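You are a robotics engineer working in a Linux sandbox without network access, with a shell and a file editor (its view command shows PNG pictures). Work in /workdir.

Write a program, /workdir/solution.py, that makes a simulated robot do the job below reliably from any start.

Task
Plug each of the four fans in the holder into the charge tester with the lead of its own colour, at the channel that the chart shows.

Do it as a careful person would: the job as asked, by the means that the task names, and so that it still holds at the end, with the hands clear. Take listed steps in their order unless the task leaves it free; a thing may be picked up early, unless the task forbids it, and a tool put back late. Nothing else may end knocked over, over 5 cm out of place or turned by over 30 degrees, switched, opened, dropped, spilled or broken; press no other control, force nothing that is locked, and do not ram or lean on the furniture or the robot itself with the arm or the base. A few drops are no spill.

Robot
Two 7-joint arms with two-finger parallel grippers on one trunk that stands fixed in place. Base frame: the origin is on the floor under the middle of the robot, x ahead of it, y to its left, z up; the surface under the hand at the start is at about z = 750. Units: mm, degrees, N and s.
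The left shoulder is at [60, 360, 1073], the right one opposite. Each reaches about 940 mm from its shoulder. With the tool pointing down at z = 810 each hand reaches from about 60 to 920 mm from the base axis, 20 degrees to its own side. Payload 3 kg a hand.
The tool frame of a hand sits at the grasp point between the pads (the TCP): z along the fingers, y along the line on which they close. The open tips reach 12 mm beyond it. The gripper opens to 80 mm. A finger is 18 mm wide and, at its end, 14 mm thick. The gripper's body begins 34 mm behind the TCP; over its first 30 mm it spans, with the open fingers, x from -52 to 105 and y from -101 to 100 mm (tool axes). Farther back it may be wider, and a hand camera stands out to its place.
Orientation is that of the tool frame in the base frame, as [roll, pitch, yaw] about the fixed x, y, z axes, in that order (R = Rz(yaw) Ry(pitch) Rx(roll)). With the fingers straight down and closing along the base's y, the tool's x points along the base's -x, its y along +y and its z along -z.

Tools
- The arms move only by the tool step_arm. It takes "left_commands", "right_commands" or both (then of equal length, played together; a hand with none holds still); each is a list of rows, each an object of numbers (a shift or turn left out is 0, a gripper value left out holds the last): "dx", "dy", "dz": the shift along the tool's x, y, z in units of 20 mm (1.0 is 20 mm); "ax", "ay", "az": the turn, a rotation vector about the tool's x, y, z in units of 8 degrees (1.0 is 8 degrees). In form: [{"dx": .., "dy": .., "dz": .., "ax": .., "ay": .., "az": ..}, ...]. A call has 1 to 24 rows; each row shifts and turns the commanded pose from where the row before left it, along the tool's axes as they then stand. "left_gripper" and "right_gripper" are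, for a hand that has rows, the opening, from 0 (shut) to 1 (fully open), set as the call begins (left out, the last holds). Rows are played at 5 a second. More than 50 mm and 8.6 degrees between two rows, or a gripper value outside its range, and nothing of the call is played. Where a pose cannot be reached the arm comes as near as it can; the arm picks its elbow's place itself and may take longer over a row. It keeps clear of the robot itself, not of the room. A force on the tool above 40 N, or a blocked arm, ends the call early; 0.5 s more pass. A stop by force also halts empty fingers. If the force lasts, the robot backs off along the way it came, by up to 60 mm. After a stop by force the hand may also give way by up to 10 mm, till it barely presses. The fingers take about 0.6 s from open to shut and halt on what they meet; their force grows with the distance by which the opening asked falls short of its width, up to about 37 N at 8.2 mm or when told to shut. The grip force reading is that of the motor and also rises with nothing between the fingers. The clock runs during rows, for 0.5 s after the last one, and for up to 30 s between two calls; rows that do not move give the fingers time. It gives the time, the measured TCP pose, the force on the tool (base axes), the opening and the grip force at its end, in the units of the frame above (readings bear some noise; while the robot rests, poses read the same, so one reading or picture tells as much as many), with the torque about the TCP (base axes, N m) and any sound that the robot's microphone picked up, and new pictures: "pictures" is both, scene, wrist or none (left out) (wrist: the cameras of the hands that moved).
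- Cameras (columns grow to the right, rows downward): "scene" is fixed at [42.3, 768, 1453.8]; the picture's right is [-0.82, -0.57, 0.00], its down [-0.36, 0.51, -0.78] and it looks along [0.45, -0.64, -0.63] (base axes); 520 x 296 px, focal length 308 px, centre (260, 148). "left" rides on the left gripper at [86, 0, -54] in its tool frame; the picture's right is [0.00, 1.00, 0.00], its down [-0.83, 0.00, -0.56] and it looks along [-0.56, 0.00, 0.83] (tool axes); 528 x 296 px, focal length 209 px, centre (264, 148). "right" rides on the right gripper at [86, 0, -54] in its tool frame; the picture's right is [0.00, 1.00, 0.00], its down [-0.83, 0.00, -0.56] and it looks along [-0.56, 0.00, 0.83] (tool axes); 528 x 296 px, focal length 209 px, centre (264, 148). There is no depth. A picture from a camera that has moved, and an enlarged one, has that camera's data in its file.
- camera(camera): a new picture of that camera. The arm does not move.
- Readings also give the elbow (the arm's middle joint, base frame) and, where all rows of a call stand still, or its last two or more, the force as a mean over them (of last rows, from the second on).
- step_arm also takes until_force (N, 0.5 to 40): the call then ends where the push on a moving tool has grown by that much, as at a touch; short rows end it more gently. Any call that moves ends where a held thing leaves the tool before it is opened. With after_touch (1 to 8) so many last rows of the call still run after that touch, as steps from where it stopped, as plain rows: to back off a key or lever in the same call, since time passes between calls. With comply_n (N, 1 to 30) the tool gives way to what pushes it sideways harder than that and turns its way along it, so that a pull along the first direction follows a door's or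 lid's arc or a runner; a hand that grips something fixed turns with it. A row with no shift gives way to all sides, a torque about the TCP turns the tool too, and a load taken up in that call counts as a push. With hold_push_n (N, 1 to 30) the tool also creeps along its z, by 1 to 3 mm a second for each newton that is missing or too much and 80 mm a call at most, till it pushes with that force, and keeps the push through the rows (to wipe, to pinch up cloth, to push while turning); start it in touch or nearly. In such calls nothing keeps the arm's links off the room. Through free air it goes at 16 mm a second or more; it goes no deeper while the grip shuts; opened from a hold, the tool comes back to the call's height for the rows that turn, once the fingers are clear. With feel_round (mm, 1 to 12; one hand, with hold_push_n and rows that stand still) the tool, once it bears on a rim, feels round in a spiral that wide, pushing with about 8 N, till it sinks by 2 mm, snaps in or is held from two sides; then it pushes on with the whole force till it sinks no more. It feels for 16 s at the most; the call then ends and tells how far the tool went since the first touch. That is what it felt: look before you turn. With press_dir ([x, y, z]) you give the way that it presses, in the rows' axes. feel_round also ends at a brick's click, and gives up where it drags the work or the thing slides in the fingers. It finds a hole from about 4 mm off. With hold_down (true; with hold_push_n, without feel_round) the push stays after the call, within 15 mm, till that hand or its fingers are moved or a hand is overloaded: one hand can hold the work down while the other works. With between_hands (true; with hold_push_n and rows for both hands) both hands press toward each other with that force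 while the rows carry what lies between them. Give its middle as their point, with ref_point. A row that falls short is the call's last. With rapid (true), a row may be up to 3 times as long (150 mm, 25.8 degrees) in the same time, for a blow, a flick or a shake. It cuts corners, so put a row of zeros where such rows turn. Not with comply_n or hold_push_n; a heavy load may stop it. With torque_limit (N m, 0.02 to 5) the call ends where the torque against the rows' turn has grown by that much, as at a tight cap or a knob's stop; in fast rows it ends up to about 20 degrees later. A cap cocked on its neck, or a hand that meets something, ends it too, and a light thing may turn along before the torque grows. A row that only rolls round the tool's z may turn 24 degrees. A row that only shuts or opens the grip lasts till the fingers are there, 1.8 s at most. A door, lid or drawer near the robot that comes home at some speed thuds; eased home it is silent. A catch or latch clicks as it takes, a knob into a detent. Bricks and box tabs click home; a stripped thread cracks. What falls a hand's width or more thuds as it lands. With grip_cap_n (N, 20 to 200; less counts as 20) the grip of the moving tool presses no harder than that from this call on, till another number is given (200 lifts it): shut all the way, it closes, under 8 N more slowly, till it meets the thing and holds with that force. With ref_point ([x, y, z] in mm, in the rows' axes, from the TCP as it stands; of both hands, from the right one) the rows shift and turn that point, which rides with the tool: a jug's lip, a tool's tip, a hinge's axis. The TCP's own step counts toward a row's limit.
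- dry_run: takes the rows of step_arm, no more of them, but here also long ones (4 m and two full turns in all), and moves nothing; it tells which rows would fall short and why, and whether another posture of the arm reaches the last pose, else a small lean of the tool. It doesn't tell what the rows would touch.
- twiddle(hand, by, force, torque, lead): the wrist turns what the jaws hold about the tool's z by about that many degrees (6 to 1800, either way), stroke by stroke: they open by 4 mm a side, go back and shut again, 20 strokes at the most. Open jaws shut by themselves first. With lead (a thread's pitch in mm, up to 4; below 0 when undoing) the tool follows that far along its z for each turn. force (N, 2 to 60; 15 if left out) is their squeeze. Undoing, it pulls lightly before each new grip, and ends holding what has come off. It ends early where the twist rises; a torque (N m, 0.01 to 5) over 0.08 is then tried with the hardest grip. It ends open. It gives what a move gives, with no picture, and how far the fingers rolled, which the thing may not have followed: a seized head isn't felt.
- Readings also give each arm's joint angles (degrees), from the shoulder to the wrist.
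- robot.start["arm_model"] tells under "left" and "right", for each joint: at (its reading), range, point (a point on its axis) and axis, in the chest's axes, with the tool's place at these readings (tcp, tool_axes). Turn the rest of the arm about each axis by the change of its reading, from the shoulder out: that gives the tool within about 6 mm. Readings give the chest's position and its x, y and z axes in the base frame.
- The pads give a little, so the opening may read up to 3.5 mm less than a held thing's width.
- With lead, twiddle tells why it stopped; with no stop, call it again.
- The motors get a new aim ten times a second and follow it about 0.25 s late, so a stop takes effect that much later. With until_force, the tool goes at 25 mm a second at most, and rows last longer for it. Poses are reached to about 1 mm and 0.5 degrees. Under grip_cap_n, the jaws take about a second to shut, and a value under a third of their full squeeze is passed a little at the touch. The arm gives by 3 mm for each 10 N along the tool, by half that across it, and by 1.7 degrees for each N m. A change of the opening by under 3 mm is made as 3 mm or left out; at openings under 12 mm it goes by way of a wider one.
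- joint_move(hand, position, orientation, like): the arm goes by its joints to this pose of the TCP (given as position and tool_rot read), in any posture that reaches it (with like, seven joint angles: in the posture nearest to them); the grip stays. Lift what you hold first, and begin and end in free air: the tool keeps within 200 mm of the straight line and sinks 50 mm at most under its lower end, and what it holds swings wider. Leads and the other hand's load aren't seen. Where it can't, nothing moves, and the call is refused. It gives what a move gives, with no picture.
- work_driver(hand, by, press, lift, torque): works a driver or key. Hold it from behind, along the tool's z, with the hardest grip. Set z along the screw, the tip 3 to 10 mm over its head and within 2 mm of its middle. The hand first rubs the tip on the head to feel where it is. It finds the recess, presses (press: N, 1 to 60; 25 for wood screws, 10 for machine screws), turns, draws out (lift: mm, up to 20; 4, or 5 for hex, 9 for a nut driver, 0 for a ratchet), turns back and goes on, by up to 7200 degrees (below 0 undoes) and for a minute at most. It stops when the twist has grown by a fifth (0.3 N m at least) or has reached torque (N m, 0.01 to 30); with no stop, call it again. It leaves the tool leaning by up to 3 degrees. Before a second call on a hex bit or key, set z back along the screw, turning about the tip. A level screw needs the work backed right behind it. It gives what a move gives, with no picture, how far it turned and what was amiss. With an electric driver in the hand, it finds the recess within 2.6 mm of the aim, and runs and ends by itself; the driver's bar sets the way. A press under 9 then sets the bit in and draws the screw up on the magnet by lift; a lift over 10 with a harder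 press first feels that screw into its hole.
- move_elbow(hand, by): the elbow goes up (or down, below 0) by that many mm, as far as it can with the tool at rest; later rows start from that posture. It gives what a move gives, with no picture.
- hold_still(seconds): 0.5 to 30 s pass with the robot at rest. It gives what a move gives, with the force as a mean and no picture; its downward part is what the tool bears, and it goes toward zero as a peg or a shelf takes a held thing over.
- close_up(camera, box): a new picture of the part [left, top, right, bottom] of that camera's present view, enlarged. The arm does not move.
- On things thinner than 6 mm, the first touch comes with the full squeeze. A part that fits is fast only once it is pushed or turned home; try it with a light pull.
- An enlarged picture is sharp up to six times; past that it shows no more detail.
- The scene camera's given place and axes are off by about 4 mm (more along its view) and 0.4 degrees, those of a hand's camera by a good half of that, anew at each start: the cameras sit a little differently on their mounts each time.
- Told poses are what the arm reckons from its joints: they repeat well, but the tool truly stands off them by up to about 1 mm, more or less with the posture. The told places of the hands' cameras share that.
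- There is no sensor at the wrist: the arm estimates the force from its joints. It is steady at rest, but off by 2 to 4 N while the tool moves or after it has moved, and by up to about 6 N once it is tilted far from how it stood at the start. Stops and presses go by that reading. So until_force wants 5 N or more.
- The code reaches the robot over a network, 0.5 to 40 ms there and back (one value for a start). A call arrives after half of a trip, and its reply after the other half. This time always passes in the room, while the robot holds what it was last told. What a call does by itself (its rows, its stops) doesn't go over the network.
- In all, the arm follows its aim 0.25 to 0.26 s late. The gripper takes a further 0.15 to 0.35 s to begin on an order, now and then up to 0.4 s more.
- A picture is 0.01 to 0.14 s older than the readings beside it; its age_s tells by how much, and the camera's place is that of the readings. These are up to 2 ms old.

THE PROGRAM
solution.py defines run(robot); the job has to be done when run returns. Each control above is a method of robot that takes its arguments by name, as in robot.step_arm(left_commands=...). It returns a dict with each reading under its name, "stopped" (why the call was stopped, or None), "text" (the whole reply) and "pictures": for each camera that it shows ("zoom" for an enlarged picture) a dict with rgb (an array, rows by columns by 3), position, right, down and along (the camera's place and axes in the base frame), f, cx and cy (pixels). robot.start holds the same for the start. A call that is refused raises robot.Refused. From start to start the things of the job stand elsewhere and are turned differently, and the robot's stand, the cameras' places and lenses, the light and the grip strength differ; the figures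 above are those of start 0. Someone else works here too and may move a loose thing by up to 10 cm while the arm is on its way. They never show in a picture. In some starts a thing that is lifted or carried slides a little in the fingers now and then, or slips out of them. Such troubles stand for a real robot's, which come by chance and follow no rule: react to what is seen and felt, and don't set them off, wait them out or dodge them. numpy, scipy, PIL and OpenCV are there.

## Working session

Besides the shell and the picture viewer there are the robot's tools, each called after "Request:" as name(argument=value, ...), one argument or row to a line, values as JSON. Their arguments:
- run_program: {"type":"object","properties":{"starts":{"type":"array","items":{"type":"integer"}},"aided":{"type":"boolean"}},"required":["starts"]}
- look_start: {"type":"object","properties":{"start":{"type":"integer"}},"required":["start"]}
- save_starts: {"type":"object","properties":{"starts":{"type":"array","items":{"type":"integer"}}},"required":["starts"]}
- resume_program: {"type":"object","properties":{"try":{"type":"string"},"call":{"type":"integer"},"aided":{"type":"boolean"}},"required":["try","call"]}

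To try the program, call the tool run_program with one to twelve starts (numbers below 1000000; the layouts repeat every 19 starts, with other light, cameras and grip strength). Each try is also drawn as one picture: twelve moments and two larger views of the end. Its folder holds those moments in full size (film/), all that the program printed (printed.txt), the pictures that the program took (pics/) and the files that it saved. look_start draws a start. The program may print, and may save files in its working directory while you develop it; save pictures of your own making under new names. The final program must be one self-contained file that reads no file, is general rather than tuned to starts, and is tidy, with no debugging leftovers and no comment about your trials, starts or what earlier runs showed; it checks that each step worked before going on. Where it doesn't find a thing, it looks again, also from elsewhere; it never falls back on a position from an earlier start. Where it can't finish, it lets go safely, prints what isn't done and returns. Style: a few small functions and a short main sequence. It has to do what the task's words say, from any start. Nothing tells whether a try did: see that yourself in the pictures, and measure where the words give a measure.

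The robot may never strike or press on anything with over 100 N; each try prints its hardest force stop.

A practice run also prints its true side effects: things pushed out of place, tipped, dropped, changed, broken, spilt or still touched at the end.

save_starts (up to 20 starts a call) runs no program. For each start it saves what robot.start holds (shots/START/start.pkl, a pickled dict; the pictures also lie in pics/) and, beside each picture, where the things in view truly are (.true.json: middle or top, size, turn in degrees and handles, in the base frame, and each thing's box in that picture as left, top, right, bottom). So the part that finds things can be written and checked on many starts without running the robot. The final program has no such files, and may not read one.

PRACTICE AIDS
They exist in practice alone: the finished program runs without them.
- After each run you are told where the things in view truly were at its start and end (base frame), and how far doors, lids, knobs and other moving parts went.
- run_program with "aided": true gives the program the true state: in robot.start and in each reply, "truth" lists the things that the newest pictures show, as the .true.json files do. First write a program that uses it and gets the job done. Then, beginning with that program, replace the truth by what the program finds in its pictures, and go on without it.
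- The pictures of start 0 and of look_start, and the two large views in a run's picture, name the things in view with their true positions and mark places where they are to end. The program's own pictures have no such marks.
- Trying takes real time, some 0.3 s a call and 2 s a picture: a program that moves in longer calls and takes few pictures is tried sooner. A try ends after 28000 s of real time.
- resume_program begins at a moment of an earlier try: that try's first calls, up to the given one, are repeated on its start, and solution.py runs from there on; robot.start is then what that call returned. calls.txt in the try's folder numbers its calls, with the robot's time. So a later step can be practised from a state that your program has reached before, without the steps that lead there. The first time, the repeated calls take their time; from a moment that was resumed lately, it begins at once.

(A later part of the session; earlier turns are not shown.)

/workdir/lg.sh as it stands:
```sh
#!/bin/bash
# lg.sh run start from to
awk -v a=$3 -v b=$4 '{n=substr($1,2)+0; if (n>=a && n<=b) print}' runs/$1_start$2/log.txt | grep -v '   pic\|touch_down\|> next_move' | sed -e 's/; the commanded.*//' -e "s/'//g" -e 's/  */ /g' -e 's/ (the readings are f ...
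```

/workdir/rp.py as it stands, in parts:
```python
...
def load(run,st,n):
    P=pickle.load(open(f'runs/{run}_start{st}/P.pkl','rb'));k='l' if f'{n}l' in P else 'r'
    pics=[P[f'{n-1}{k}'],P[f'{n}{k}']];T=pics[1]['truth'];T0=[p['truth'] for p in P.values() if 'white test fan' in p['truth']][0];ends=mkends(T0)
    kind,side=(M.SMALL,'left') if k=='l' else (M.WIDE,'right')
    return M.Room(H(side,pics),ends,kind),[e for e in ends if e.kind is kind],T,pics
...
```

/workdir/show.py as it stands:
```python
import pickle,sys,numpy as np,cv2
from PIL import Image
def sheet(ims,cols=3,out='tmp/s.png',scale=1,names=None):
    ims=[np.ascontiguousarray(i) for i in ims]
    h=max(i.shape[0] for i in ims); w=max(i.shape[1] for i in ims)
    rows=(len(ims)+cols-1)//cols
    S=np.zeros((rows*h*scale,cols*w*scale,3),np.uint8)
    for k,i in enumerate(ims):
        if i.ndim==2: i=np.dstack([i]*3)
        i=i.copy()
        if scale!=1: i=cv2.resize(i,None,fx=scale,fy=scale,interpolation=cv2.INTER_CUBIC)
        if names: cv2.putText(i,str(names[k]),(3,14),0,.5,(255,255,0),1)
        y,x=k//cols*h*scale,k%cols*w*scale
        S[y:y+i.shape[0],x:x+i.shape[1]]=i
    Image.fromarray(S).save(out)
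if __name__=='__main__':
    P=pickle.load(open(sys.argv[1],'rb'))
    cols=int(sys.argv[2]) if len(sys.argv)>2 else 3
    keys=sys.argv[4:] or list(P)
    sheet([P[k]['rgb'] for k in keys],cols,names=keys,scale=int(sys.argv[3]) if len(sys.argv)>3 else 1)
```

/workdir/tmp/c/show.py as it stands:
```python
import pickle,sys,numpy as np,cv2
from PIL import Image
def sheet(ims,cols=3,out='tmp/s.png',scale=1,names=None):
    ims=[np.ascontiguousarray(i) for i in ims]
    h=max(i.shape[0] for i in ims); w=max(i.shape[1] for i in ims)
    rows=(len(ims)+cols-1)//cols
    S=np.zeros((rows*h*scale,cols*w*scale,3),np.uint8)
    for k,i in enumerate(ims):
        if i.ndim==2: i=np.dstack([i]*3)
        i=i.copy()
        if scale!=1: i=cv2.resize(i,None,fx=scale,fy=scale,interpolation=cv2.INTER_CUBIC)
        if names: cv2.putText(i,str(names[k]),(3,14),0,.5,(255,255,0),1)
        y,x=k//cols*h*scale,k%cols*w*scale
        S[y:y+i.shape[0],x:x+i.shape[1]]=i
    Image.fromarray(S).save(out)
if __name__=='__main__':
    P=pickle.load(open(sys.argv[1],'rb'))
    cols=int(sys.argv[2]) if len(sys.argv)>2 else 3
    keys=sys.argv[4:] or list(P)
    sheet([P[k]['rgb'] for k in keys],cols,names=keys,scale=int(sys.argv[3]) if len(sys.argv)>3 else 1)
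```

```bash
cd /workdir && sed -n 345,560p main.py; cat t3.py
```

```text
    def value(self, image, points):
        """What an image of this view holds at some points."""
        row, column = np.moveaxis((np.atleast_2d(points) - self.points[0, 0])[..., :2] / self.step, -1, 0)
        return cv2.remap(image.astype(np.float32), np.atleast_2d(column).astype(np.float32),
                         np.atleast_2d(row).astype(np.float32), cv2.INTER_LINEAR)

    def others(self, colour):
        """How surely a lead of another colour lies at each point."""
        return sum(share for name, share in self.shares.items() if name != colour)

    def cables_over(self, colour):
        """Where a thin cable of another colour may hide this one."""
        return sum(cable for name, cable in self.cables.items() if name != colour)


# ---------------------------------------------------------------- the stations and the chart

def spot_station(hand, kind):
    """Roughly the middle of the front of the blue tester, or of the fans, or None."""
    points = grid(np.array([650, hand.pose[1], TABLE + kind.blocks[0][2]]), 330, 400, 2)
    picture = hand.look()
    tones = tone(sample(picture, points), middling(picture['rgb']))
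    if kind is WIDE:
        masks = [(tones[..., 1] < -0.2) & (tones[..., 2] > 0.2)]
    else:
        masks = [(strengths(tones)[colour] > 0.45) & (tones[..., 1] < 0.85) for colour in ('pink', 'purple')]
    fronts = []
    for mask in masks:
        found = blobs(opened(mask & shows(picture, points), 12, 12))
        if not found:
            return None
        inside = points[found[0]]
        fronts.append(inside[inside[:, 0] < inside[:, 0].min() + 30].mean(0))
    return np.r_[np.mean(fronts, 0)[:2], TABLE + SOCKET_HEIGHT]


def socket_score(picture, points, heading, kind, gap):
    """How much darker the inside of a socket's outline would be than its outside, at each point."""
    def level(left, up):
        offsets = Place(np.zeros(3), heading).at(0, left, up)
        return np.mean([np.log(sample(picture, points + offset)[..., 2] + 4) for offset in offsets], 0)

    (width, height), along = kind.port, np.linspace(-0.8, 0.8, 5)
    steps = []
    for sign in (-1, 1):
        steps.append(level(sign * (width + gap), height * along) - level(sign * (width - gap), height * along))
        steps.append(level(width * along, sign * (height + gap)) - level(width * along, sign * (height - gap)))
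    return (np.mean(steps, 0) + np.min(steps, 0)) / 2


def find_row(picture, middle, kind):
    """The four evenly spaced sockets near a point, from left to right."""
    points = grid(middle, 80, 220, 1)
    score = cv2.dilate(np.maximum(socket_score(picture, points, 0, kind, 1.4), 0), np.ones((3, 3)))
    lefts, best = kind.pitch * np.array([1.5, 0.5, -0.5, -1.5]), None
    for heading in np.arange(-30, 31):
        shifts = np.round(Place(np.zeros(3), heading).at(0, lefts)[:, :2]).astype(int)
        total = sum(np.sqrt(np.roll(score, -shift, (0, 1))) for shift in shifts)
        if best is None or total.max() > best[0]:
            best = total.max(), Place(points[peak(total)], heading)
    return [Place(point, best[1].heading) for point in best[1].at(0, lefts)]


def measure_socket(hand, socket, kind):
    """Puts a socket's place right by a close look at it; false if it isn't there."""
    hand.align(pose_at(socket, -30, 60, 0))
    points = grid(socket.point, 8, 8, 0.2)
    score = socket_score(hand.look_at(socket.point, 4), points, socket.heading, kind, 0.5)
    if score.max() > 0.15:
        socket.point = points[score > 0.9 * score.max()].mean(0)
    return score.max() > 0.15


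def find_sockets(hand, kind):
    """The sockets of a station from left to right, and the tones of what is above them."""
    for x, y in ((480, 0), (560, 0), (480, 200), (480, -200), (420, 0)):
        hand.move(np.array([x, y + 115 + 215 * hand.outward, 1200, 0, 0]), opening=80)
        middle = spot_station(hand, kind)
        if middle is None:
            continue
        hand.swing(np.r_[middle + (-45, 0, 105), 0, 10])
        picture = hand.look_at(middle, 1.3)
        sockets = find_row(picture, middle, kind)
        if all(measure_socket(hand, socket, kind) for socket in sockets):
            across = sockets[0].point - sockets[-1].point
            for socket in sockets:
                socket.heading = np.degrees(np.arctan2(-across[0], across[1]))
            table = middling(sample(picture, grid(np.r_[middle[0] - 60, middle[1], TABLE], 30, 100, 2)))
            tops = [middling(sample(picture, grid(socket.at(15, 0, 16), 6, 8, 1))) for socket in sockets]
            return sockets, tone(np.array(tops), table)
    raise Stuck(f'the sockets for the {kind.name} plugs were not found')


def digit_scores(ink):
    """How like each digit the last character in a patch of ink is."""
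    glyphs = [glyph for glyph in blobs(ink) if glyph.any(1).sum() > 0.4 * len(ink) and glyph.sum() > 3 * len(ink) / 2]
    if len(glyphs) < 2:
        return None
    rows, columns = np.nonzero(max(glyphs, key=lambda glyph: np.nonzero(glyph)[1].mean()))
    half, middle = 0.26 * np.ptp(rows), (columns.min() + columns.max()) / 2
    patch = ink[rows.min():rows.max() + 1, max(round(middle - half), 0):round(middle + half) + 1]
    seen = cv2.resize(patch.astype(np.float32), (6, 7), interpolation=cv2.INTER_AREA).ravel()
    return {digit: np.corrcoef(seen, [c == '#' for c in art.replace(' ', '')])[0, 1] for digit, art in DIGITS.items()}


def read_chart(picture):
    """The channel of each colour: the number at the end of its bar. White gets the one left over."""
    rgb = cv2.resize(picture['rgb'][::-1, ::-1], None, fx=2, fy=2)
    paper = cv2.morphologyEx(rgb, cv2.MORPH_CLOSE, np.ones((35, 35), np.uint8))
    darkness = 1 - rgb[..., 1] / (paper[..., 1] + 1)
    bars = [bar for bar in blobs(opened(darkness > 0.22, 5, 60)) if bar.any(0).sum() > max(160, 6 * bar.any(1).sum())]
    bars = [bar for bar in bars if paper[bar].mean() > 0.8 * np.percentile(paper, 80)][:3]
    if len(bars) < 3:
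        return None
    tones = np.array([tone(middling(rgb[bar]), middling(paper[bar])) for bar in bars]) + TONES['white']
    colours = name_colours(tones, ('pink', 'purple', 'black')) + ('white',)
    length, scores = min(bar.any(0).sum() for bar in bars), []
    for bar in bars:
        right = np.nonzero(bar.any(0))[0].max()
        row = np.nonzero(bar[:, right - 20:])[0].mean()
        patch = darkness[max(int(row - 0.16 * length), 0):int(row + 0.06 * length), right + 4:right + int(0.42 * length)]
        scores.append(digit_scores(patch > 0.55 * patch.max()) if patch.size else None)
    if None in scores:
        return None
    channels = max(permutations(DIGITS), key=lambda order: sum(score[d] for score, d in zip(scores, order)))
    if all(score[d] == max(score.values()) > 0.4 for score, d in zip(scores, channels)):
        return dict(zip(colours, channels))


def find_chart(hand, socket):
    """Looks for the chart behind the tester until it reads clearly."""
    for left, up, zoom in ((-20, 290, 1.6), (40, 320, 1.4), (-120, 320, 1.4), (160, 320, 1.4), (0, 380, 1.2)):
        hand.move(pose_at(socket, 20, up, 30, left))
        channels = read_chart(hand.look_at(socket.at(305, left, 95), zoom))
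        if channels:
            return channels
    raise Stuck('the chart could not be read')


# ---------------------------------------------------------------- plugs on the table

@lru_cache(maxsize=None)
def plug_pattern(kind, heading, lean, step):
    """Weights that sum a colour's share to about 1 on a plug of it and to little anywhere else."""
    points = grid(np.zeros(3), RIM, RIM, step)
    levels = [Place(up * np.r_[lean, 0], heading).offsets(points) for up in (-1, 0, 1)]

    def outside(back, front, width):
        return np.min([np.maximum(np.maximum(back - ahead, ahead - front), abs(left) - width / 2)
                       for ahead, left in levels], 0)

    half = kind.length / 2
    body = outside(-half, half, kind.width)
    inside = ramp(body, 0, -1)
    band = ramp(body, 0, 1) * ramp(body, 4, 3) * (outside(-40, 0, 7) > 0) * (outside(0, 40, kind.tip[1]) > 0.5)
    return (inside / inside.sum() - band / band.sum()).astype(np.float32)


def body_scores(view, colour, kind, points, headings, lean=(0, 0)):
    """How well a plug's body fits at each heading and each point of a grid, but for the grid's rim.

    Black is tried at several levels, since sheen on a plug can be as light as the shadow beside it.
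    """
    def match(image, pattern):
        return cv2.matchTemplate(image, pattern, cv2.TM_CCORR)

    strength, hidden = view.value(view.strengths[colour], points), view.value(view.cables_over(colour), points)
    levels = [ramp(strength, 0.8 * level, 1.25 * level) for level in ((0.24, 0.36, 0.55) if colour == 'black' else (0.45,))]
    scores = []
    for heading in headings:
        pattern = plug_pattern(kind, heading, lean, round(points[1, 0, 0] - points[0, 0, 0], 1))
        seen = np.max([match(level, pattern) for level in levels], 0)
        scores.append(seen * (1 + np.minimum(match(hidden, np.maximum(pattern, 0)), 0.3)))
    return np.array(scores)


def cable_score(view, colour, kind, plug):
    """Near 1 where a cable leaves at the back of a plug and none goes on from its tip."""
    radius, angle = np.mgrid[4:24:2, -0.7:0.7:0.04]
    along, across = kind.length / 2 + radius * np.cos(angle), radius * np.sin(angle)
    behind, ahead = (ramp(view.value(view.strengths[colour], plug.at(way, across)).max(1), 0.2, 0.55).mean()
                     for way in (-along, along + kind.tip[0]))
    return behind - ahead


def fit_plug(view, colour, kind, plug, turns, reach):
    """The score and place of the plug that fits a view best, near a guess."""
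    near = np.r_[plug.point[:2], view.points[0, 0, 2]]
    lean = (kind.height / 2 - 1) * (near - view.camera)[:2] / (view.camera - near)[2]
    headings = wrapped(round(plug.heading) + turns)
    points = grid(near, RIM + reach, RIM + reach, view.step)
    scores = body_scores(view, colour, kind, points, headings, tuple(lean.round()))
    best, row, column = peak(scores)
    plug = Place(grid(near, reach, reach, view.step)[row, column], headings[best])
    return 0.7 * scores.max() + 0.3 * cable_score(view, colour, kind, plug), plug


def plug_guesses(view, end, allowed):
    """The few places in the allowed part of a view that look most like the plug of an end."""
    headings, points = np.arange(0, 180, 15), view.points[::2, ::2]
    scores = body_scores(view, end.colour, end.kind, points, headings)
    points = points[RIM // 2:-RIM // 2, RIM // 2:-RIM // 2]
    best, guesses = scores.max(0) * view.value(allowed, points), []
    for row, column in np.argwhere((best > 0.35) & (best == cv2.dilate(best, np.ones((9, 9))))):
        for turn in (0, 180):
            guess = Place(points[row, column], headings[scores[:, row, column].argmax()] - turn)
            if all(np.linalg.norm(guess.point - decoy) > 12 for decoy in end.decoys):
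                guesses.append((0.7 * best[row, column] + 0.3 * cable_score(view, end.colour, end.kind, guess), guess))
    return [guess for score, guess in sorted(guesses, key=lambda guess: -guess[0])[:3] if score > 0.4]


def find_plug(view, end, allowed):
    """Where the plug of an end lies, or None. The lead's other plug fits the other kind better."""
    fits = []
    for guess in plug_guesses(view, end, allowed):
import pickle,glob,time,sys,numpy as np,cv2,main as M
from show import sheet
np.set_printoptions(precision=1,suppress=True,linewidth=200)
def fl(p): return dict(p,rgb=p['rgb'].astype(np.float32))
COL=['white','pink','purple','black']
def mkends(T):
    X0=T['white test fan']['centre'][0]-88;yw=T['white test fan']['centre'][1];ends=[]
    for i,c in enumerate(COL):
        f=M.Place(np.array([X0,yw-76*i,796.5]),0);ch=M.Place(np.array([X0,yw-305-54*dict(white=2,pink=4,purple=1,black=3)[c],796.5]),0)
        ends+=[M.End(c,M.SMALL,f,ch),M.End(c,M.WIDE,ch,f)]
    return ends
class H(M.Hand):
    def __init__(s,side,pics): s.side=side;s.outward=1 if side=='left' else -1;s.shoulder=np.array([60,360*s.outward,1073.]);s.pics=list(pics)
    def rise(s):pass
    def align(s,*a,**k):pass
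    def look(s,box=None): return fl(s.pics.pop(0))
def tp(T,e):
    t=T[f'{e.kind.name} {e.colour} plug'];h=M.wrapped(t['yaw']+90);return M.Place(M.Place(np.array(t['centre'],float),h).at(-e.kind.tip[0]/2),h)
if __name__=='__main__':
  log=[];_f=M.fit_plug
  def f(*a):
    r=_f(*a);log.append(round(float(r[0]),2));return r
  M.fit_plug=f
  for d in sorted(glob.glob('runs/01[06]_*')):
    P=pickle.load(open(d+'/P.pkl','rb'))
    if 'L2' not in P: continue
    T=pickle.load(open(d+'/T.pkl','rb'));ends=mkends(T)
    for k,kind,side in (('L',M.SMALL,'left'),('R',M.WIDE,'right')):
        t=time.process_time();room=M.Room(H(side,[P[k+'2']]*2),ends,kind);t1=time.process_time();out=[]
        for e in ends:
            if e.kind is kind:
                log.clear();p=M.find_plug(room.view,e,room.table);q=tp(T,e)
                ok=p and np.linalg.norm((p.point-q.point)[:2])<8 and abs(M.wrapped(p.heading-q.heading))<9
                out.append(('' if ok else 'BAD ')+str(log[:4]).replace(' ',''))
        print(d[-9:],k,'%.1f %.1f'%(t1-t,time.process_time()-t1),*out)
```

Request:
run_program(
  starts=[1,4,10,14],
  aided=true,
)

```text
start 1: the program ran to its end; ended at 636 s after 371 calls; force stops 0; side effects: none; picture: runs/022_start1/film.png
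truly, at the start (base frame, mm): white lead middle [454.0, 154.0, 752.0]; small white plug middle [504.0, 411.0, 754.0], turned -11.0 degrees; wide white plug middle [403.0, -106.0, 754.0], turned 170.0 degrees; pink lead middle [324.0, 8.0, 754.0]; small pink plug middle [309.0, 271.0, 754.0], turned 3.0 degrees; wide pink plug middle [336.0, -258.0, 754.0], turned 178.0 degrees; purple lead middle [452.0, 55.0, 753.0]; small purple plug middle [484.0, 314.0, 754.0], turned -5.0 degrees; wide purple plug middle [421.0, -208.0, 754.0], turned 173.0 degrees; black lead middle [328.0, 12.0, 752.0]; small black plug middle [350.0, 274.0, 754.0], turned -6.0 degrees; wide black plug middle [300.0, -254.0, 754.0], turned 175.0 degrees; white test fan middle [598.0, 340.0, 804.0], turned -180.0 degrees; pink test fan middle [598.0, 264.0, 804.0], turned -180.0 degrees; purple test fan middle [598.0, 188.0, 804.0], turned -180.0 degrees; black test fan middle [598.0, 112.0, 804.0], turned -180.0 degrees
truly, at the end (base frame, mm): white lead middle [414.0, 131.0, 765.0]; small white plug middle [388.0, 356.0, 757.0], turned -4.0 degrees; wide white plug middle [410.0, -121.0, 754.0], turned 163.0 degrees; pink lead middle [367.0, 67.0, 763.0]; small pink plug middle [501.0, 264.0, 796.0], turned -89.0 degrees; wide pink plug middle [326.0, -191.0, 754.0], turned -176.0 degrees; purple lead middle [424.0, 42.0, 761.0]; small purple plug middle [502.0, 189.0, 796.0], turned -91.0 degrees; wide purple plug middle [421.0, -203.0, 754.0], turned 165.0 degrees; black lead middle [344.0, -17.0, 759.0]; small black plug middle [500.0, 112.0, 796.0], turned -91.0 degrees; wide black plug middle [300.0, -255.0, 754.0], turned 173.0 degrees; white test fan middle [598.0, 340.0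, 804.0], turned -180.0 degrees; red tape gun middle [459.0, 574.0, 779.0], turned 10.0 degrees; pink test fan middle [598.0, 264.0, 804.0], turned -180.0 degrees; purple test fan middle [598.0, 188.0, 804.0], turned 180.0 degrees

  File "solution.py", line 851, in run
    plug_in(left, SMALL, ends)
    ~~~~~~~^^^^^^^^^^^^^^^^^^^
  File "solution.py", line 905, in g
    log('>', name, brief(a), k or ''); r = f(*a, **k); log('<', name, brief(r)); return r
                                           ~^^^^^^^^^
  File "solution.py", line 821, in plug_in
    plug = pick(hand, end, plugs[end], grasp)
  File "solution.py", line 911, in pick
    if STATE['miss'] >= 4 or STATE['picks'] > 26: raise RuntimeError('dev abort')
                                                  ^^^^^^^^^^^^^^^^^^^^^^^^^^^^^^^
RuntimeError: dev abort

start 4: the program ran to its end; ended at 697 s after 536 calls; force stops 1, the hardest at 40 N; side effects: none; picture: runs/022_start4/film.png
truly, at the start (base frame, mm): white lead middle [464.0, 54.0, 752.0]; small white plug middle [428.0, 311.0, 754.0], turned 3.0 degrees; wide white plug middle [509.0, -206.0, 754.0], turned -170.0 degrees; pink lead middle [270.0, 121.0, 752.0]; small pink plug middle [284.0, 380.0, 754.0], turned 2.0 degrees; wide pink plug middle [264.0, -144.0, 754.0], turned 178.0 degrees; purple lead middle [444.0, 127.0, 753.0]; small purple plug middle [444.0, 384.0, 754.0], turned 7.0 degrees; wide purple plug middle [455.0, -135.0, 754.0], turned -177.0 degrees; black lead middle [274.0, 52.0, 753.0]; small black plug middle [263.0, 308.0, 754.0], turned -2.0 degrees; wide black plug middle [293.0, -207.0, 754.0], turned -178.0 degrees; pink test fan middle [598.0, 314.0, 804.0], turned -180.0 degrees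; white test fan middle [598.0, 390.0, 804.0], turned -180.0 degrees; purple test fan middle [598.0, 238.0, 804.0], turned -180.0 degrees; black test fan middle [598.0, 162.0, 804.0], turned -180.0 degrees
truly, at the end (base frame, mm): white lead middle [433.0, 185.0, 760.0]; small white plug middle [500.0, 390.0, 796.0], turned -90.0 degrees; wide white plug middle [478.0, -75.0, 754.0], turned -169.0 degrees; pink lead middle [431.0, 92.0, 785.0]; small pink plug middle [500.0, 313.0, 796.0], turned -87.0 degrees; wide pink plug middle [500.0, -131.0, 797.0], turned -90.0 degrees; purple lead middle [461.0, 153.0, 765.0]; small purple plug middle [500.0, 237.0, 796.0], turned -89.0 degrees; wide purple plug middle [501.0, 31.0, 797.0], turned 90.0 degrees; black lead middle [375.0, 25.0, 767.0]; small black plug middle [500.0, 162.0, 796.0], turned -89.0 degrees; wide black plug middle [498.0, -78.0, 797.0], turned -85.0 degrees; white test fan middle [597.0, 390.0, 804.0], turned -180.0 degrees; red tape gun middle [459.0, 624.0, 779.0], turned 10.0 degrees; pink test fan middle [597.0, 314.0, 804.0], turned -180.0 degrees; purple test fan middle [597.0, 238.0, 804.0], turned -180.0 degrees
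Not done: the wide white plug is not in its socket.

start 10: the program ran to its end; ended at 823 s after 551 calls; force stops 0; side effects: none; picture: runs/022_start10/film.png
truly, at the start (base frame, mm): white lead middle [444.0, 71.0, 752.0]; small white plug middle [485.0, 327.0, 754.0], turned -9.0 degrees; wide white plug middle [423.0, -191.0, 754.0], turned 173.0 degrees; pink lead middle [327.0, 4.0, 752.0]; wide pink plug middle [334.0, -263.0, 754.0], turned -178.0 degrees; purple lead middle [446.0, -3.0, 754.0]; small purple plug middle [467.0, 256.0, 754.0], turned -8.0 degrees; wide purple plug middle [445.0, -267.0, 754.0], turned 179.0 degrees; black lead middle [452.0, 56.0, 756.0]; small black plug middle [444.0, 315.0, 754.0], turned -1.0 degrees; wide black plug middle [484.0, -207.0, 754.0], turned -175.0 degrees; pink test fan middle [598.0, 214.0, 804.0], turned -180.0 degrees; purple test fan middle [598.0, 138.0, 804.0], turned -180.0 degrees; white test fan middle [598.0, 290.0, 804.0], turned -180.0 degrees; black test fan middle [598.0, 62.0, 804.0], turned -180.0 degrees; red tape gun middle [459.0, 524.0, 779.0], turned 10.0 degrees
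truly, at the end (base frame, mm): white lead middle [426.0, 86.0, 774.0]; small white plug middle [382.0, 276.0, 760.0], turned 32.0 degrees; wide white plug middle [500.0, -123.0, 797.0], turned -90.0 degrees; pink lead middle [429.0, -8.0, 770.0]; small pink plug middle [500.0, 212.0, 796.0], turned -82.0 degrees; wide pink plug middle [500.0, -231.0, 796.0], turned -90.0 degrees; purple lead middle [406.0, 14.0, 768.0]; small purple plug middle [501.0, 139.0, 796.0], turned -92.0 degrees; wide purple plug middle [500.0, -69.0, 796.0], turned -90.0 degrees; black lead middle [442.0, 3.0, 765.0]; small black plug middle [499.0, 62.0, 796.0], turned -90.0 degrees; wide black plug middle [500.0, -212.0, 758.0], turned -135.0 degrees; red tape gun middle [459.0, 524.0, 779.0], turned 10.0 degrees; white test fan middle [598.0, 290.0, 804.0], turned 180.0 degrees; shipping label middle [680.0, 670.0, 825.0], turned -90.0 degrees; pink test fan middle [597.0, 214.0, 804.0], turned -180.0 degrees
Not done: the small white plug is not in its socket.
Not done: the wide black plug is not in its socket.

start 14: the program ran to its end; ended at 692 s after 481 calls; force stops 0; side effects: none; picture: runs/022_start14/film.png
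truly, at the start (base frame, mm): white lead middle [431.0, 223.0, 752.0]; small white plug middle [448.0, 487.0, 754.0], turned -14.0 degrees; wide white plug middle [417.0, -44.0, 754.0], turned 176.0 degrees; pink lead middle [291.0, 108.0, 752.0]; wide pink plug middle [279.0, -160.0, 754.0], turned 178.0 degrees; purple lead middle [464.0, 161.0, 752.0]; small purple plug middle [456.0, 422.0, 754.0], turned 5.0 degrees; wide purple plug middle [466.0, -106.0, 754.0], turned -179.0 degrees; black lead middle [417.0, 261.0, 753.0]; small black plug middle [485.0, 514.0, 754.0], turned -13.0 degrees; wide black plug middle [364.0, 0.0, 754.0], turned 166.0 degrees; pink test fan middle [598.0, 364.0, 804.0], turned -180.0 degrees; white test fan middle [598.0, 440.0, 804.0], turned -180.0 degrees; purple test fan middle [598.0, 288.0, 804.0], turned -180.0 degrees; black test fan middle [598.0, 212.0, 804.0], turned -180.0 degrees; red tape gun middle [459.0, 674.0, 779.0], turned 10.0 degrees
truly, at the end (base frame, mm): white lead middle [418.0, 231.0, 769.0]; small white plug middle [500.0, 439.0, 796.0], turned -86.0 degrees; wide white plug middle [500.0, 27.0, 797.0], turned -90.0 degrees; pink lead middle [420.0, 139.0, 785.0]; small pink plug middle [500.0, 361.0, 796.0], turned -78.0 degrees; wide pink plug middle [500.0, -81.0, 797.0], turned -90.0 degrees; purple lead middle [367.0, 191.0, 771.0]; small purple plug middle [499.0, 288.0, 796.0], turned -91.0 degrees; wide purple plug middle [500.0, 81.0, 797.0], turned -90.0 degrees; black lead middle [422.0, 111.0, 773.0]; small black plug middle [500.0, 212.0, 797.0], turned -90.0 degrees; wide black plug middle [501.0, -27.0, 797.0], turned -90.0 degrees; white test fan middle [597.0, 440.0, 804.0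], turned -180.0 degrees; pink test fan middle [597.0, 364.0, 804.0], turned -180.0 degrees; red tape gun middle [459.0, 674.0, 779.0], turned 10.0 degrees; purple test fan middle [598.0, 288.0, 804.0], turned 180.0 degrees
```

```bash
cd /workdir && python3 sm.py 022
```

```text
022_start1 |49 sbl(349,268,86)S15 OK |75 spi(307,266,94)S25 OKf |98 swh(502,408,79)P15 >(398,384) |121 spu(474,314,79)P25 >(390,328) |145 spu(388,331,86)S0 OKf |169 swh(402,321,127)S0 FAILff >(390,320) |209 swh(387,322,116)S0 FAILff >(390,328) |249 swh(389,328,101)S0 >(390,344) |273 swh(390,342,90)S0 FAILff >(390,360) |313 swh(388,354,83)S0 MISS |329 swh(388,355,82)S0 MISS |346 swh(387,354,82)S0 MISS |362 swh(386,354,82)S0 MISS     if STATE['miss'] >= 4 or STATE['picks'] > 26: raise RuntimeError('dev abort') RuntimeError: dev abort |end 636s cpu 24
022_start10 |47 sbl(444,310,90)P15 >(391,286) STOP@57 |75 sbl(410,308,105)S0 OK |98 spi(320,265,90)S25 OK |120 swh(486,325,79)P15 >(399,342) |142 spu(428,264,82)P-15 >(375,270) |167 spu(374,270,90)S0 OKf |191 swh(399,256,135)S0 FAILff >(383,254) |230 swh(378,261,94)S0 fit0.67 MISS |246 swh(377,261,98)S0 fit0.65 MISS WRONG:swh |262 swh(376,261,94)P-15 >(383,294) STOP@271 |285 swh(395,283,79)S0 FAIL WRONG:swh |302 swh(455,135,-82)P25 fit0.14 MISS WRONG:swh |310 swh(403,271,-120)P-15 MISS WRONG:swh |324 swh(401,262,-124)P-15 >(383,278) WRONG:swh |346 swh(384,281,-127)S15 fit0.49 MISS WRONG:swh |355 swh(468,205,86)P25 fit0.00 MISS WRONG:swh NF:swh WRONG:swh |373 swh(523,382,-176)P-15 fit0.00 MISS NF:swh NF:swh NF:swh WRONG:wbl |399 wpu(445,-243,-90)P15 >(375,-244) WRONG:wbl |426 wbl(409,111,86)P15 fit0.53 MISS |443 wpu(377,-241,-94)S6 OKf WRONG:wbl |467 wwh(424,-141,-86)P-15 >(391,-148) WRONG:wbl |492 wwh(390,-144,-90)S6 OKf WRONG:wbl |517 wpi(333,-239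,-98)S6 OKf WRONG:wbl WRONG:wbl |end 823s cpu 56
022_start14 |53 sbl(482,510,79)P15 >(390,428) |85 sbl(386,437,120)S0 OK WRONG:spi |110 spi(295,52,-102)S0 fit0.25 MISS |127 spu(451,420,86)P15 >(390,428) |158 spu(388,429,94)S0 OKf |188 spi(300,368,90)P-25 >(390,372) |211 spi(388,372,79)S0 OK |232 swh(445,484,75)P-15 >(390,484) |255 swh(386,481,86)S0 OK |283 wpu(467,-91,-94)P15 >(367,-86) |308 wpu(368,-82,-105)S6 OKf |335 wbl(366,3,-98)S6 >(367,-46) |360 wwh(418,-27,-90)P-15 >(343,-6) |385 wwh(344,-1,-98)S6 OKff |415 wbl(365,-55,-90)S6 OK |438 wpi(287,-77,-102)P-15 >(327,-78) |462 wpi(327,-73,-90)S6 OKf |end 692s cpu 37
022_start4 WRONG:sbl |63 sbl(199,450,94)P-25 fit0.68 MISS WRONG:sbl |97 sbl(199,446,90)P-35 fit0.00 MISS |118 spu(445,380,98)P15 >(431,458) |152 spu(431,457,98)S0 OK |185 sbl(264,302,86)P-35 >(383,298) |215 sbl(384,298,71)P-15 >(391,306) |246 sbl(391,302,71)S0 OK |275 swh(428,315,90)P-15 >(391,378) |305 spi(284,378,90)P-25 !40N@310 >(375,298) |329 spi(384,308,56)S0 OK |351 swh(389,379,97)S0 OKf NF:wpu |377 wwh(478,-72,-78)P35 fit0.04 MISS NF:wpu NF:wwh |386 wbl(295,-202,-90)S15 OKf WRONG:wpu |412 wpu(465,-66,-78)P25 >(391,-128) WRONG:wpu NF:wwh |436 wpu(395,-130,-90)S6 OKf NF:wwh |459 wpi(263,-114,-101)P-15 >(327,-120) NF:wwh |480 wpi(329,-116,-90)P-15 >(367,-128) NF:wwh |503 wpi(367,-124,-86)S6 OKf NF:wwh WRONG:wwh NF:wwh |end 696s cpu 46
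```

View /workdir/runs/022_start14/film.png

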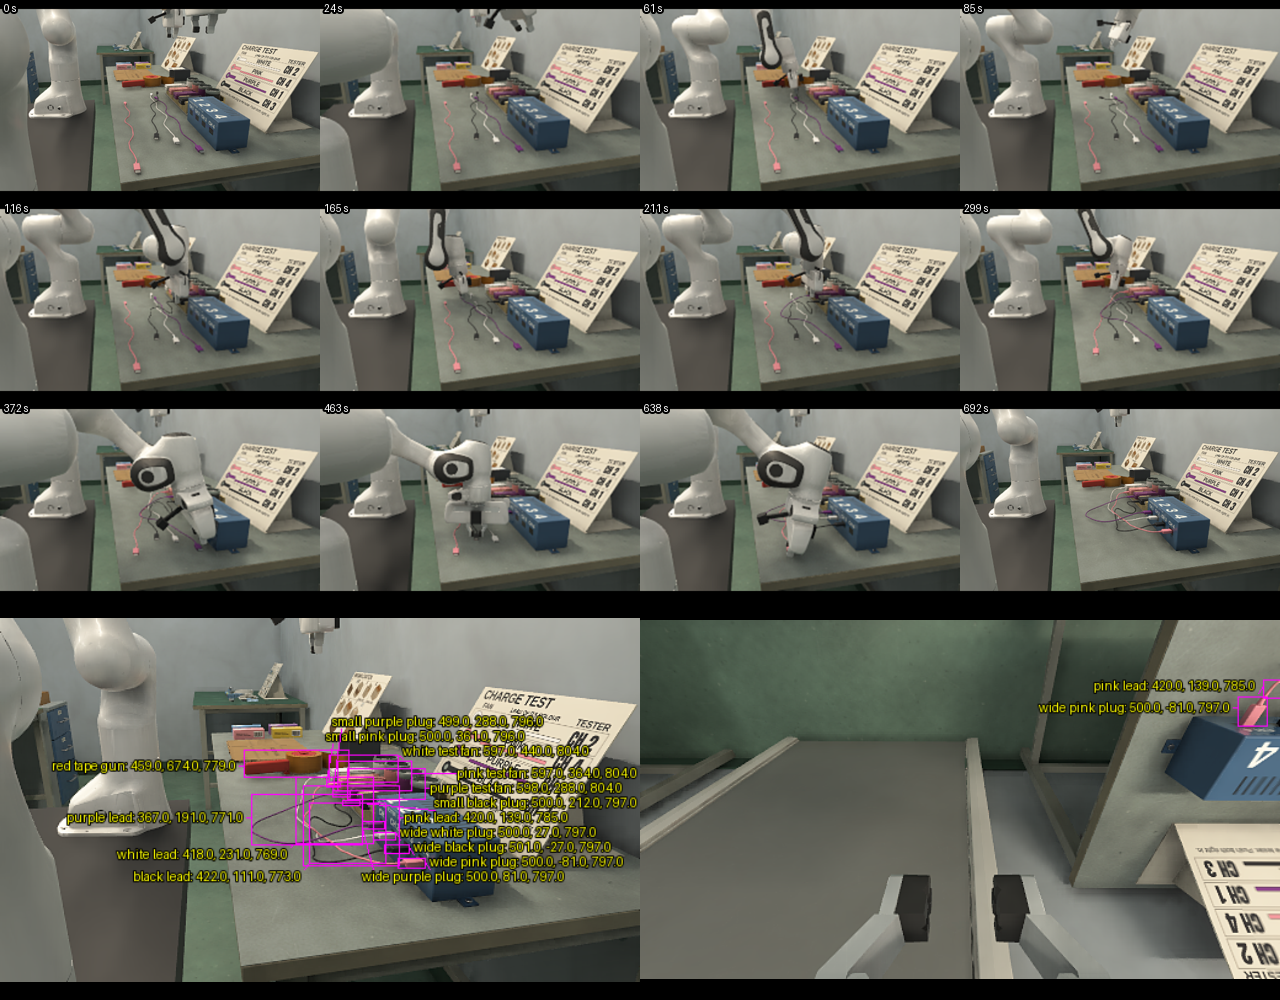

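```bash
cd /workdir && W=190 ./lg.sh 022 1 165 250 | cut -c1-190
```

```text
[165 t=238] . s l 3 [ 428.7 276.1 1001.5] [-180. -28. 180.] w 0.0 F [-0.9 0.1 -0.6] q [-65 -24 72 134 22 85 -10] {left_gripper: 0.0} 
[167 t=238] find small white at [402.4 321.2 754. ] h 127 err [1.5 0.7] 3.0 z [747.0, 767.0] tilt 64
[169 t=238] < next_move (small white, Grasp(pinch=False, turn=0, tilt=0), False)
[169 t=238] > pick (left, small white, P([402.4 321.2 754. ] 127), Grasp(pinch=False, turn=0, tilt=0)) 
[170 t=243] . s l 19 [402.8 320.5 821.6] [180. 0. -53.] w 20.0 F [ 0.6 -1.1 0.9] q [-76 -47 100 158 79 48 82] {left_gripper: 0.24375} 
[171 t=243] fit 0.83 at [403.4 319.7 753.8] h 121 err [-0.3 0.7] -3.0 z [747.0, 767.0] tilt 64
[172 t=244] . s l 3 [404.9 318. 797. ] [-180. -0. -59.] w 20.0 F [-0.1 0.6 1.4] q [-81 -47 107 156 84 45 73] 
[173 t=247] . s l 8 [403.8 317.7 771.6] [-180. -0. -59.] w 20.0 F [ 0. -1.1 0.8] q [-86 -50 114 154 90 44 70] {until_force: 10} 
[174 t=248] . s l 3 [404.1 318.7 772.8] [-180. -0. -59.] w 20.0 F [ 0.2 -1.5 0.8] q [-86 -49 113 154 89 44 70] 
[175 t=251] . s l 19 [404.4 318.1 762.4] [180. 0. -59.] w 20.0 F [-0.4 -1. 0.7] q [-87 -51 116 153 91 44 70] {until_force: 5} SR 16: F changed by as much as was asked
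[176 t=253] . s l 3 [404.2 318.2 763.4] [180. 0. -58.] w 20.0 F [-0.4 -0.9 -0.4] q [-87 -50 115 154 90 44 70] 
[177 t=255] . s l 7 [404.2 318.2 763.4] [180. 0. -58.] w 11.6 F [-0.2 -1.1 -0.4] q [-87 -50 115 154 90 44 70] {left_gripper: 0.0} 
[177 t=255] < pick P([403.4 319.7 753.8] 121)
[177 t=255] > insert (left, small white, P([403.4 319.7 753.8] 121), Grasp(pinch=False, turn=0, tilt=0)) 
[178 t=256] . s l 5 [404. 318.9 803.1] [-180. 0. -59.] w 11.6 F [-1. -0.1 -0.7] q [-80 -47 106 157 82 45 75] 
[179 t=261] . s l 18 [425.4 340. 837.3] [-180. -0. 180.] w 11.3 F [ 0.1 -0.7 0.5] q [-82 -33 99 157 65 37 -42] 
[180 t=262] . s l 3 [459.5 340.1 825.9] [-180. 0. -180.] w 11.6 F [-2.2 -0.8 1.6] q [-93 -35 107 150 66 37 -42] 
[181 t=263] . s l 5 [469.6 340.2 806. ] [-180. 0. -180.] w 11.6 F [-1.2 0.2 0. ] q [-100 -38 114 147 69 37 -45] 
[182 t=265] . s l 6 [484.4 340.2 805.8] [180. 0. 180.] w 11.6 F [-1.2 -0.1 -0.3] q [-102 -39 115 145 68 38 -44] {until_force: 12} 
[183 t=266] . s l 3 [485.4 339.5 806.8] [-180. -0. 180.] w 11.6 F [-0.6 -0.2 0.2] q [-102 -39 115 144 68 39 -44] 
[184 t=269] . s l 17 [491.4 340.3 806.2] [-180. -1. 180.] w 11.3 F [-2.6 -0.6 0.1] q [-103 -40 115 143 67 40 -43] {until_force: 15} SR 12: F changed by as much as was asked
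[185 t=282] . s l 3 [493.1 340.8 810.8] [179. -3. 179.] w 11.6 F [-5.2 -1. 2.9] q [-102 -41 114 142 63 43 -41] {feel_round: 4, hold_push_n: 24} SR 3: it sank and bears again, or is held from
[186 t=284] . s l 8 [494.2 340.8 810.5] [179. -4. 179.] w 11.6 F [-24.4 -2.3 10. ] q [-103 -42 114 141 62 44 -40] {hold_push_n: 24} 
[187 t=286] . s l 5 [484.9 341.3 809.7] [180. -3. 179.] w 11.6 F [-1.3 -0.5 1. ] q [-102 -40 113 143 64 42 -41] 
[188 t=287] . s l 4 [470. 340. 806.1] [180. 0. 180.] w 11.6 F [-0.3 -0.1 0.8] q [-100 -38 114 147 69 37 -45] 
[189 t=289] . s l 6 [484.5 339.8 805.8] [ 180. -0. -180.] w 11.6 F [-1.2 -1.3 0.7] q [-102 -40 115 145 68 38 -44] {until_force: 12} 
[190 t=290] . s l 3 [485.5 340.6 806.5] [180. -0. 180.] w 11.6 F [-0.6 -1.5 0.3] q [-102 -40 115 145 68 39 -44] 
[191 t=293] . s l 17 [491.8 340.3 806.4] [-180. -0. -180.] w 11.6 F [-2.6 -0.9 1. ] q [-103 -40 115 143 68 40 -44] {until_force: 15} SR 12: F changed by as much as was asked
[192 t=306] . s l 3 [493.1 340.9 810.6] [179. -3. 178.] w 11.6 F [-5.1 -0.3 1.8] q [-102 -41 114 142 64 42 -42] {feel_round: 7, hold_push_n: 24} SR 3: it sank and bears again, or is held fro
[193 t=308] . s l 8 [494.4 341.1 810.5] [180. -3. 178.] w 11.6 F [-23.6 -2.2 8.9] q [-103 -41 114 142 63 43 -42] {hold_push_n: 24} 
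[194 t=310] . s l 5 [486.3 341.3 810.3] [180. -3. 178.] w 11.6 F [-0.7 -0.8 0.6] q [-102 -40 113 143 64 42 -42] 
[194 t=310] < insert False
[194 t=310] > lay (left, small white, P([390.4 320.2 754. ] 128), Grasp(pinch=False, turn=0, tilt=0)) 
[195 t=311] . s l 3 [486.4 341.1 810.3] [-180. -3. 178.] w 11.6 F [-1.1 -0.9 1.4] q [-102 -40 113 143 64 42 -43] 
[196 t=315] . s l 19 [391. 318.8 810.1] [180. 0. -52.] w 11.6 F [-0.2 0.1 0.7] q [-76 -46 102 159 82 45 81] 
[197 t=316] . s l 3 [391.2 319.7 796.6] [180. 0. -52.] w 11.3 F [-0.2 0.4 1.1] q [-79 -46 107 158 85 44 80] 
[198 t=318] . s l 7 [391.8 318.5 772.1] [-180. -0. -52.] w 11.3 F [-0.2 -0.7 1.8] q [-84 -48 113 156 91 43 76] {until_force: 10} 
[199 t=322] . s l 18 [391.8 318.7 764.6] [-180. 0. -52.] w 11.3 F [-0.5 0.6 2.4] q [-85 -49 115 156 92 43 76] {until_force: 5} SR 13: F changed by as much as was asked
[200 t=323] . s l 3 [391.4 317.8 765.6] [-180. -0. -52.] w 11.3 F [-0.9 0.3 1.1] q [-85 -49 115 156 92 43 76] 
[201 t=325] . s l 7 [391.4 317.8 765.6] [-180. -0. -52.] w 19.4 F [-0.8 0.1 1. ] q [-85 -49 115 156 92 43 76] {left_gripper: 0.24375} 
[201 t=325] < lay None
[202 t=326] . s l 4 [392.3 317.9 849.6] [180. 0. -52.] w 19.4 F [-0.5 0.7 2.4] q [-67 -46 90 161 72 48 87] 
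[203 t=329] . j l 0 [ 429. 275.7 1001.6] [180. -28. 180.] w 19.4 F [-0.7 1.3 -0.6] q [-65 -25 72 134 23 85 -9] {hand: left, position: [428.42334839605877, 276.1205105867369, 1001.5], orienta
[204 t=330] . s l 3 [ 427.7 276.5 1001.7] [-180. -28. 180.] w 0.0 F [-0.5 0.2 -0.1] q [-65 -24 71 134 23 85 -10] {left_gripper: 0.0} 
[205 t=332] . s l 3 [ 428.6 276.2 1001.7] [-180. -28. 180.] w 0.0 F [-0.5 0.6 0.3] q [-65 -24 72 134 23 85 -9] 
[207 t=332] find small white at [387.4 322.2 754. ] h 116 err [1. 1.7] 0.0 z [747.0, 769.0] tilt 62
[209 t=332] < next_move (small white, Grasp(pinch=False, turn=0, tilt=0), False)
[209 t=332] > pick (left, small white, P([387.4 322.2 754. ] 116), Grasp(pinch=False, turn=0, tilt=0)) 
[210 t=337] . s l 17 [388.6 320.9 821.2] [-180. 0. -64.] w 20.0 F [0.3 0.8 1. ] q [-73 -45 99 161 80 45 71] {left_gripper: 0.24375} 
[211 t=337] fit 0.84 at [387.9 321.7 753.8] h 110 err [0.3 1.5] -6.0 z [747.0, 769.0] tilt 62
[212 t=339] . s l 3 [388.1 320.8 797. ] [180. 0. -70.] w 20.0 F [-1.5 -0.5 0.9] q [-79 -45 107 159 84 43 62] 
[213 t=341] . s l 8 [388.3 319.6 772.3] [180. -0. -70.] w 20.0 F [-0.8 -0.1 0.8] q [-84 -47 113 157 90 42 58] {until_force: 10} 
[214 t=342] . s l 3 [389. 320.5 772.2] [-180. 0. -70.] w 20.0 F [-0.1 -0.1 0.8] q [-84 -47 114 157 90 42 58] 
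[215 t=346] . s l 18 [388.8 320.1 762.7] [180. 0. -70.] w 20.0 F [-0.3 -0.7 0.6] q [-86 -48 116 156 92 43 57] {until_force: 5} SR 15: F changed by as much as was asked
[216 t=347] . s l 3 [388.8 319.8 763.4] [-180. 0. -70.] w 20.0 F [ 0.1 -1. 0.7] q [-86 -48 116 156 92 42 57] 
[217 t=349] . s l 7 [388.9 319.8 763.4] [-180. 0. -70.] w 11.6 F [ 0. -1. 0.7] q [-86 -48 116 156 92 42 57] {left_gripper: 0.0} 
[217 t=349] < pick P([387.9 321.7 753.8] 110)
[217 t=349] > insert (left, small white, P([387.9 321.7 753.8] 110), Grasp(pinch=False, turn=0, tilt=0)) 
[218 t=350] . s l 5 [388.9 320.2 803.2] [180. 0. -70.] w 11.6 F [0.3 0.2 0.1] q [-78 -44 105 159 83 43 63] 
[219 t=354] . s l 16 [425.4 340.4 836.3] [-180. -0. 180.] w 11.3 F [-1.9 -1.2 1. ] q [-83 -32 99 157 63 36 -41] 
[220 t=356] . s l 3 [459.1 340.2 826.6] [180. 0. 180.] w 11.3 F [-2.8 -0.5 1. ] q [-93 -35 107 150 65 37 -42] 
[221 t=357] . s l 5 [470.2 340.4 805.7] [-180. -0. -180.] w 11.3 F [-1.5 -0.5 -0.1] q [-100 -38 114 147 69 37 -44] 
[222 t=359] . s l 6 [484.9 339.8 806.4] [-180. -0. 180.] w 11.3 F [-1.7 -0.4 0.7] q [-102 -39 115 145 68 38 -44] {until_force: 12} 
[223 t=362] . s l 18 [492.2 340.3 805.9] [ 180. -0. -180.] w 11.3 F [-1.7 -0.4 0.6] q [-103 -40 115 143 67 39 -43] {until_force: 15} SR 15: F changed by as much as was asked
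[224 t=376] . s l 3 [493.8 341.3 810.6] [180. -3. 179.] w 11.6 F [-3.6 -0.5 0.2] q [-103 -41 114 142 63 43 -41] {feel_round: 4, hold_push_n: 24} SR 3: it sank and bears again, or is held fro
[225 t=378] . s l 8 [494.8 341.2 810.5] [180. -4. 179.] w 11.6 F [-21.8 0.2 5.6] q [-103 -41 114 141 62 44 -40] {hold_push_n: 24} 
[226 t=379] . s l 5 [486.6 341.4 810.4] [180. -4. 179.] w 11.6 F [ 0.1 0.6 -0.8] q [-102 -40 113 143 63 43 -41] 
[227 t=380] . s l 4 [469.7 340.4 806.1] [-180. 0. 180.] w 11.6 F [-1.6 0.5 0.5] q [-100 -38 114 148 69 36 -45] 
[228 t=382] . s l 6 [484.6 339.2 805.6] [-180. 0. 180.] w 11.6 F [-0.8 0.1 0.6] q [-102 -39 115 145 68 38 -44] {until_force: 12} 
[229 t=383] . s l 3 [485. 340.2 806.6] [-180. 0. 180.] w 11.6 F [-0.4 -0.4 0.3] q [-102 -39 115 145 68 38 -44] 
[230 t=386] . s l 17 [492.4 340.6 806.1] [180. -0. 180.] w 11.6 F [-1.1 -0.9 0.9] q [-103 -40 115 143 67 39 -43] {until_force: 15} SR 13: F changed by as much as was asked
[231 t=396] . s l 3 [493.7 341.2 809.6] [180. -2. 179.] w 11.6 F [-4.6 0. 0.4] q [-102 -40 114 143 65 41 -42] {feel_round: 7, hold_push_n: 24} SR 3: it sank and bears again, or is held from 
[232 t=398] . s l 8 [494.7 341.4 809.9] [180. -2. 179.] w 11.6 F [-21.4 -0.5 5. ] q [-103 -41 114 142 64 42 -42] {hold_push_n: 24} 
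[233 t=400] . s l 5 [486.5 341.3 809.8] [180. -2. 179.] w 11.6 F [-0.2 -1. -0.1] q [-102 -40 114 144 65 40 -43] 
[233 t=400] < insert False
[233 t=400] > lay (left, small white, P([390.4 328.2 754. ] 115), Grasp(pinch=False, turn=0, tilt=0)) 
[234 t=401] . s l 3 [486.4 341.3 809.8] [180. -2. 179.] w 11.6 F [-0.2 -0.7 0.1] q [-102 -40 114 144 65 40 -43] 
[235 t=405] . s l 17 [391.2 326.5 810. ] [180. -0. -65.] w 11.6 F [-0.3 -0.8 0.8] q [-78 -44 103 160 81 43 67] 
[236 t=406] . s l 3 [390.6 326.6 796.9] [-180. 0. -64.] w 11.6 F [-0.6 0.5 1.2] q [-80 -44 107 159 84 42 66] 
[237 t=408] . s l 7 [391.5 327.3 771.4] [180. 0. -64.] w 11.6 F [ 0.3 0.4 -0.1] q [-86 -47 114 156 89 42 64] {until_force: 10} 
[238 t=409] . s l 3 [391.1 326.2 772.4] [180. 0. -64.] w 11.6 F [-0.7 0.7 0. ] q [-86 -47 114 156 89 42 63] 
[239 t=412] . s l 18 [391.1 326.4 763.2] [-180. 0. -64.] w 11.6 F [ 0.2 -0.5 1.6] q [-88 -48 116 156 92 42 61] {until_force: 5} SR 14: F changed by as much as was asked
[240 t=413] . s l 3 [391. 326.7 764.1] [180. -0. -64.] w 11.6 F [ 0.3 0.2 -0.2] q [-88 -48 116 156 92 42 61] 
[241 t=415] . s l 7 [391.1 326.8 764.2] [180. -0. -64.] w 19.4 F [0.2 0.2 0.1] q [-88 -48 116 156 92 42 61] {left_gripper: 0.24375} 
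[241 t=415] < lay None
[242 t=417] . s l 4 [391.3 326.5 850. ] [180. -0. -64.] w 19.4 F [ 0. -0.8 0.7] q [-68 -43 90 162 72 47 73] 
[243 t=419] . j l 0 [ 428.3 276.6 1001.5] [-180. -28. -180.] w 19.4 F [-0.5 0.5 -1.7] q [-65 -24 72 134 22 85 -9] {hand: left, position: [428.42334839605877, 276.1205105867369, 1001.5], orie
[244 t=420] . s l 3 [ 429.3 275.6 1001.7] [-180. -28. 180.] w 0.0 F [-1.2 1. -1.2] q [-65 -24 72 134 22 85 -9] {left_gripper: 0.0} 
[245 t=422] . s l 3 [ 428.1 276. 1002. ] [180. -28. 180.] w 0.0 F [-0.2 1.2 -1.4] q [-65 -24 71 134 22 85 -10] 
[247 t=422] find small white at [389.4 328.2 754. ] h 101 err [-0.3 1.4] -2.0 z [747.0, 769.0] tilt 62
[249 t=422] < next_move (small white, Grasp(pinch=False, turn=0, tilt=0), True)
[249 t=422] > pick (left, small white, P([389.4 328.2 754. ] 101), Grasp(pinch=False, turn=0, tilt=0)) 
[250 t=426] . s l 16 [389.3 326.9 820.8] [-180. 0. -79.] w 20.0 F [-0.2 0.1 0.9] q [-75 -41 99 161 78 42 55] {left_gripper: 0.24375} 
```

```bash
cd /workdir && cat show.py; python3 - <<'E'
import pickle
P=pickle.load(open('runs/022_start1/P.pkl','rb'));print(list(P))
E
```

```text
import pickle,sys,numpy as np,cv2
from PIL import Image
def sheet(ims,cols=3,out='tmp/s.png',scale=1,names=None):
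    ims=[np.ascontiguousarray(i) for i in ims]
    h=max(i.shape[0] for i in ims); w=max(i.shape[1] for i in ims)
    rows=(len(ims)+cols-1)//cols
    S=np.zeros((rows*h*scale,cols*w*scale,3),np.uint8)
    for k,i in enumerate(ims):
        if i.ndim==2: i=np.dstack([i]*3)
        i=i.copy()
        if scale!=1: i=cv2.resize(i,None,fx=scale,fy=scale,interpolation=cv2.INTER_CUBIC)
        if names: cv2.putText(i,str(names[k]),(3,14),0,.5,(255,255,0),1)
        y,x=k//cols*h*scale,k%cols*w*scale
        S[y:y+i.shape[0],x:x+i.shape[1]]=i
    Image.fromarray(S).save(out)
if __name__=='__main__':
    P=pickle.load(open(sys.argv[1],'rb'))
    cols=int(sys.argv[2]) if len(sys.argv)>2 else 3
    keys=sys.argv[4:] or list(P)
    sheet([P[k]['rgb'] for k in keys],cols,names=keys,scale=int(sys.argv[3]) if len(sys.argv)>3 else 1)
['2l', '4r', '7r', '9r', '12r', '15r', '18r', '21r', '23r', '26l', '28l', '31l', '34l', '36l', '38l', '42l', '43l', '51l', '70l', '71l', '77l', '96l', '97l', '100l', '117l', '118l', '123l', '141l', '142l', '147l', '166l', '167l', '171l', '206l', '207l', '211l', '246l', '247l', '251l', '270l', '271l', '275l', '310l', '311l', '315l', '326l', '327l', '331l', '343l', '344l', '348l', '359l', '360l', '364l']
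```

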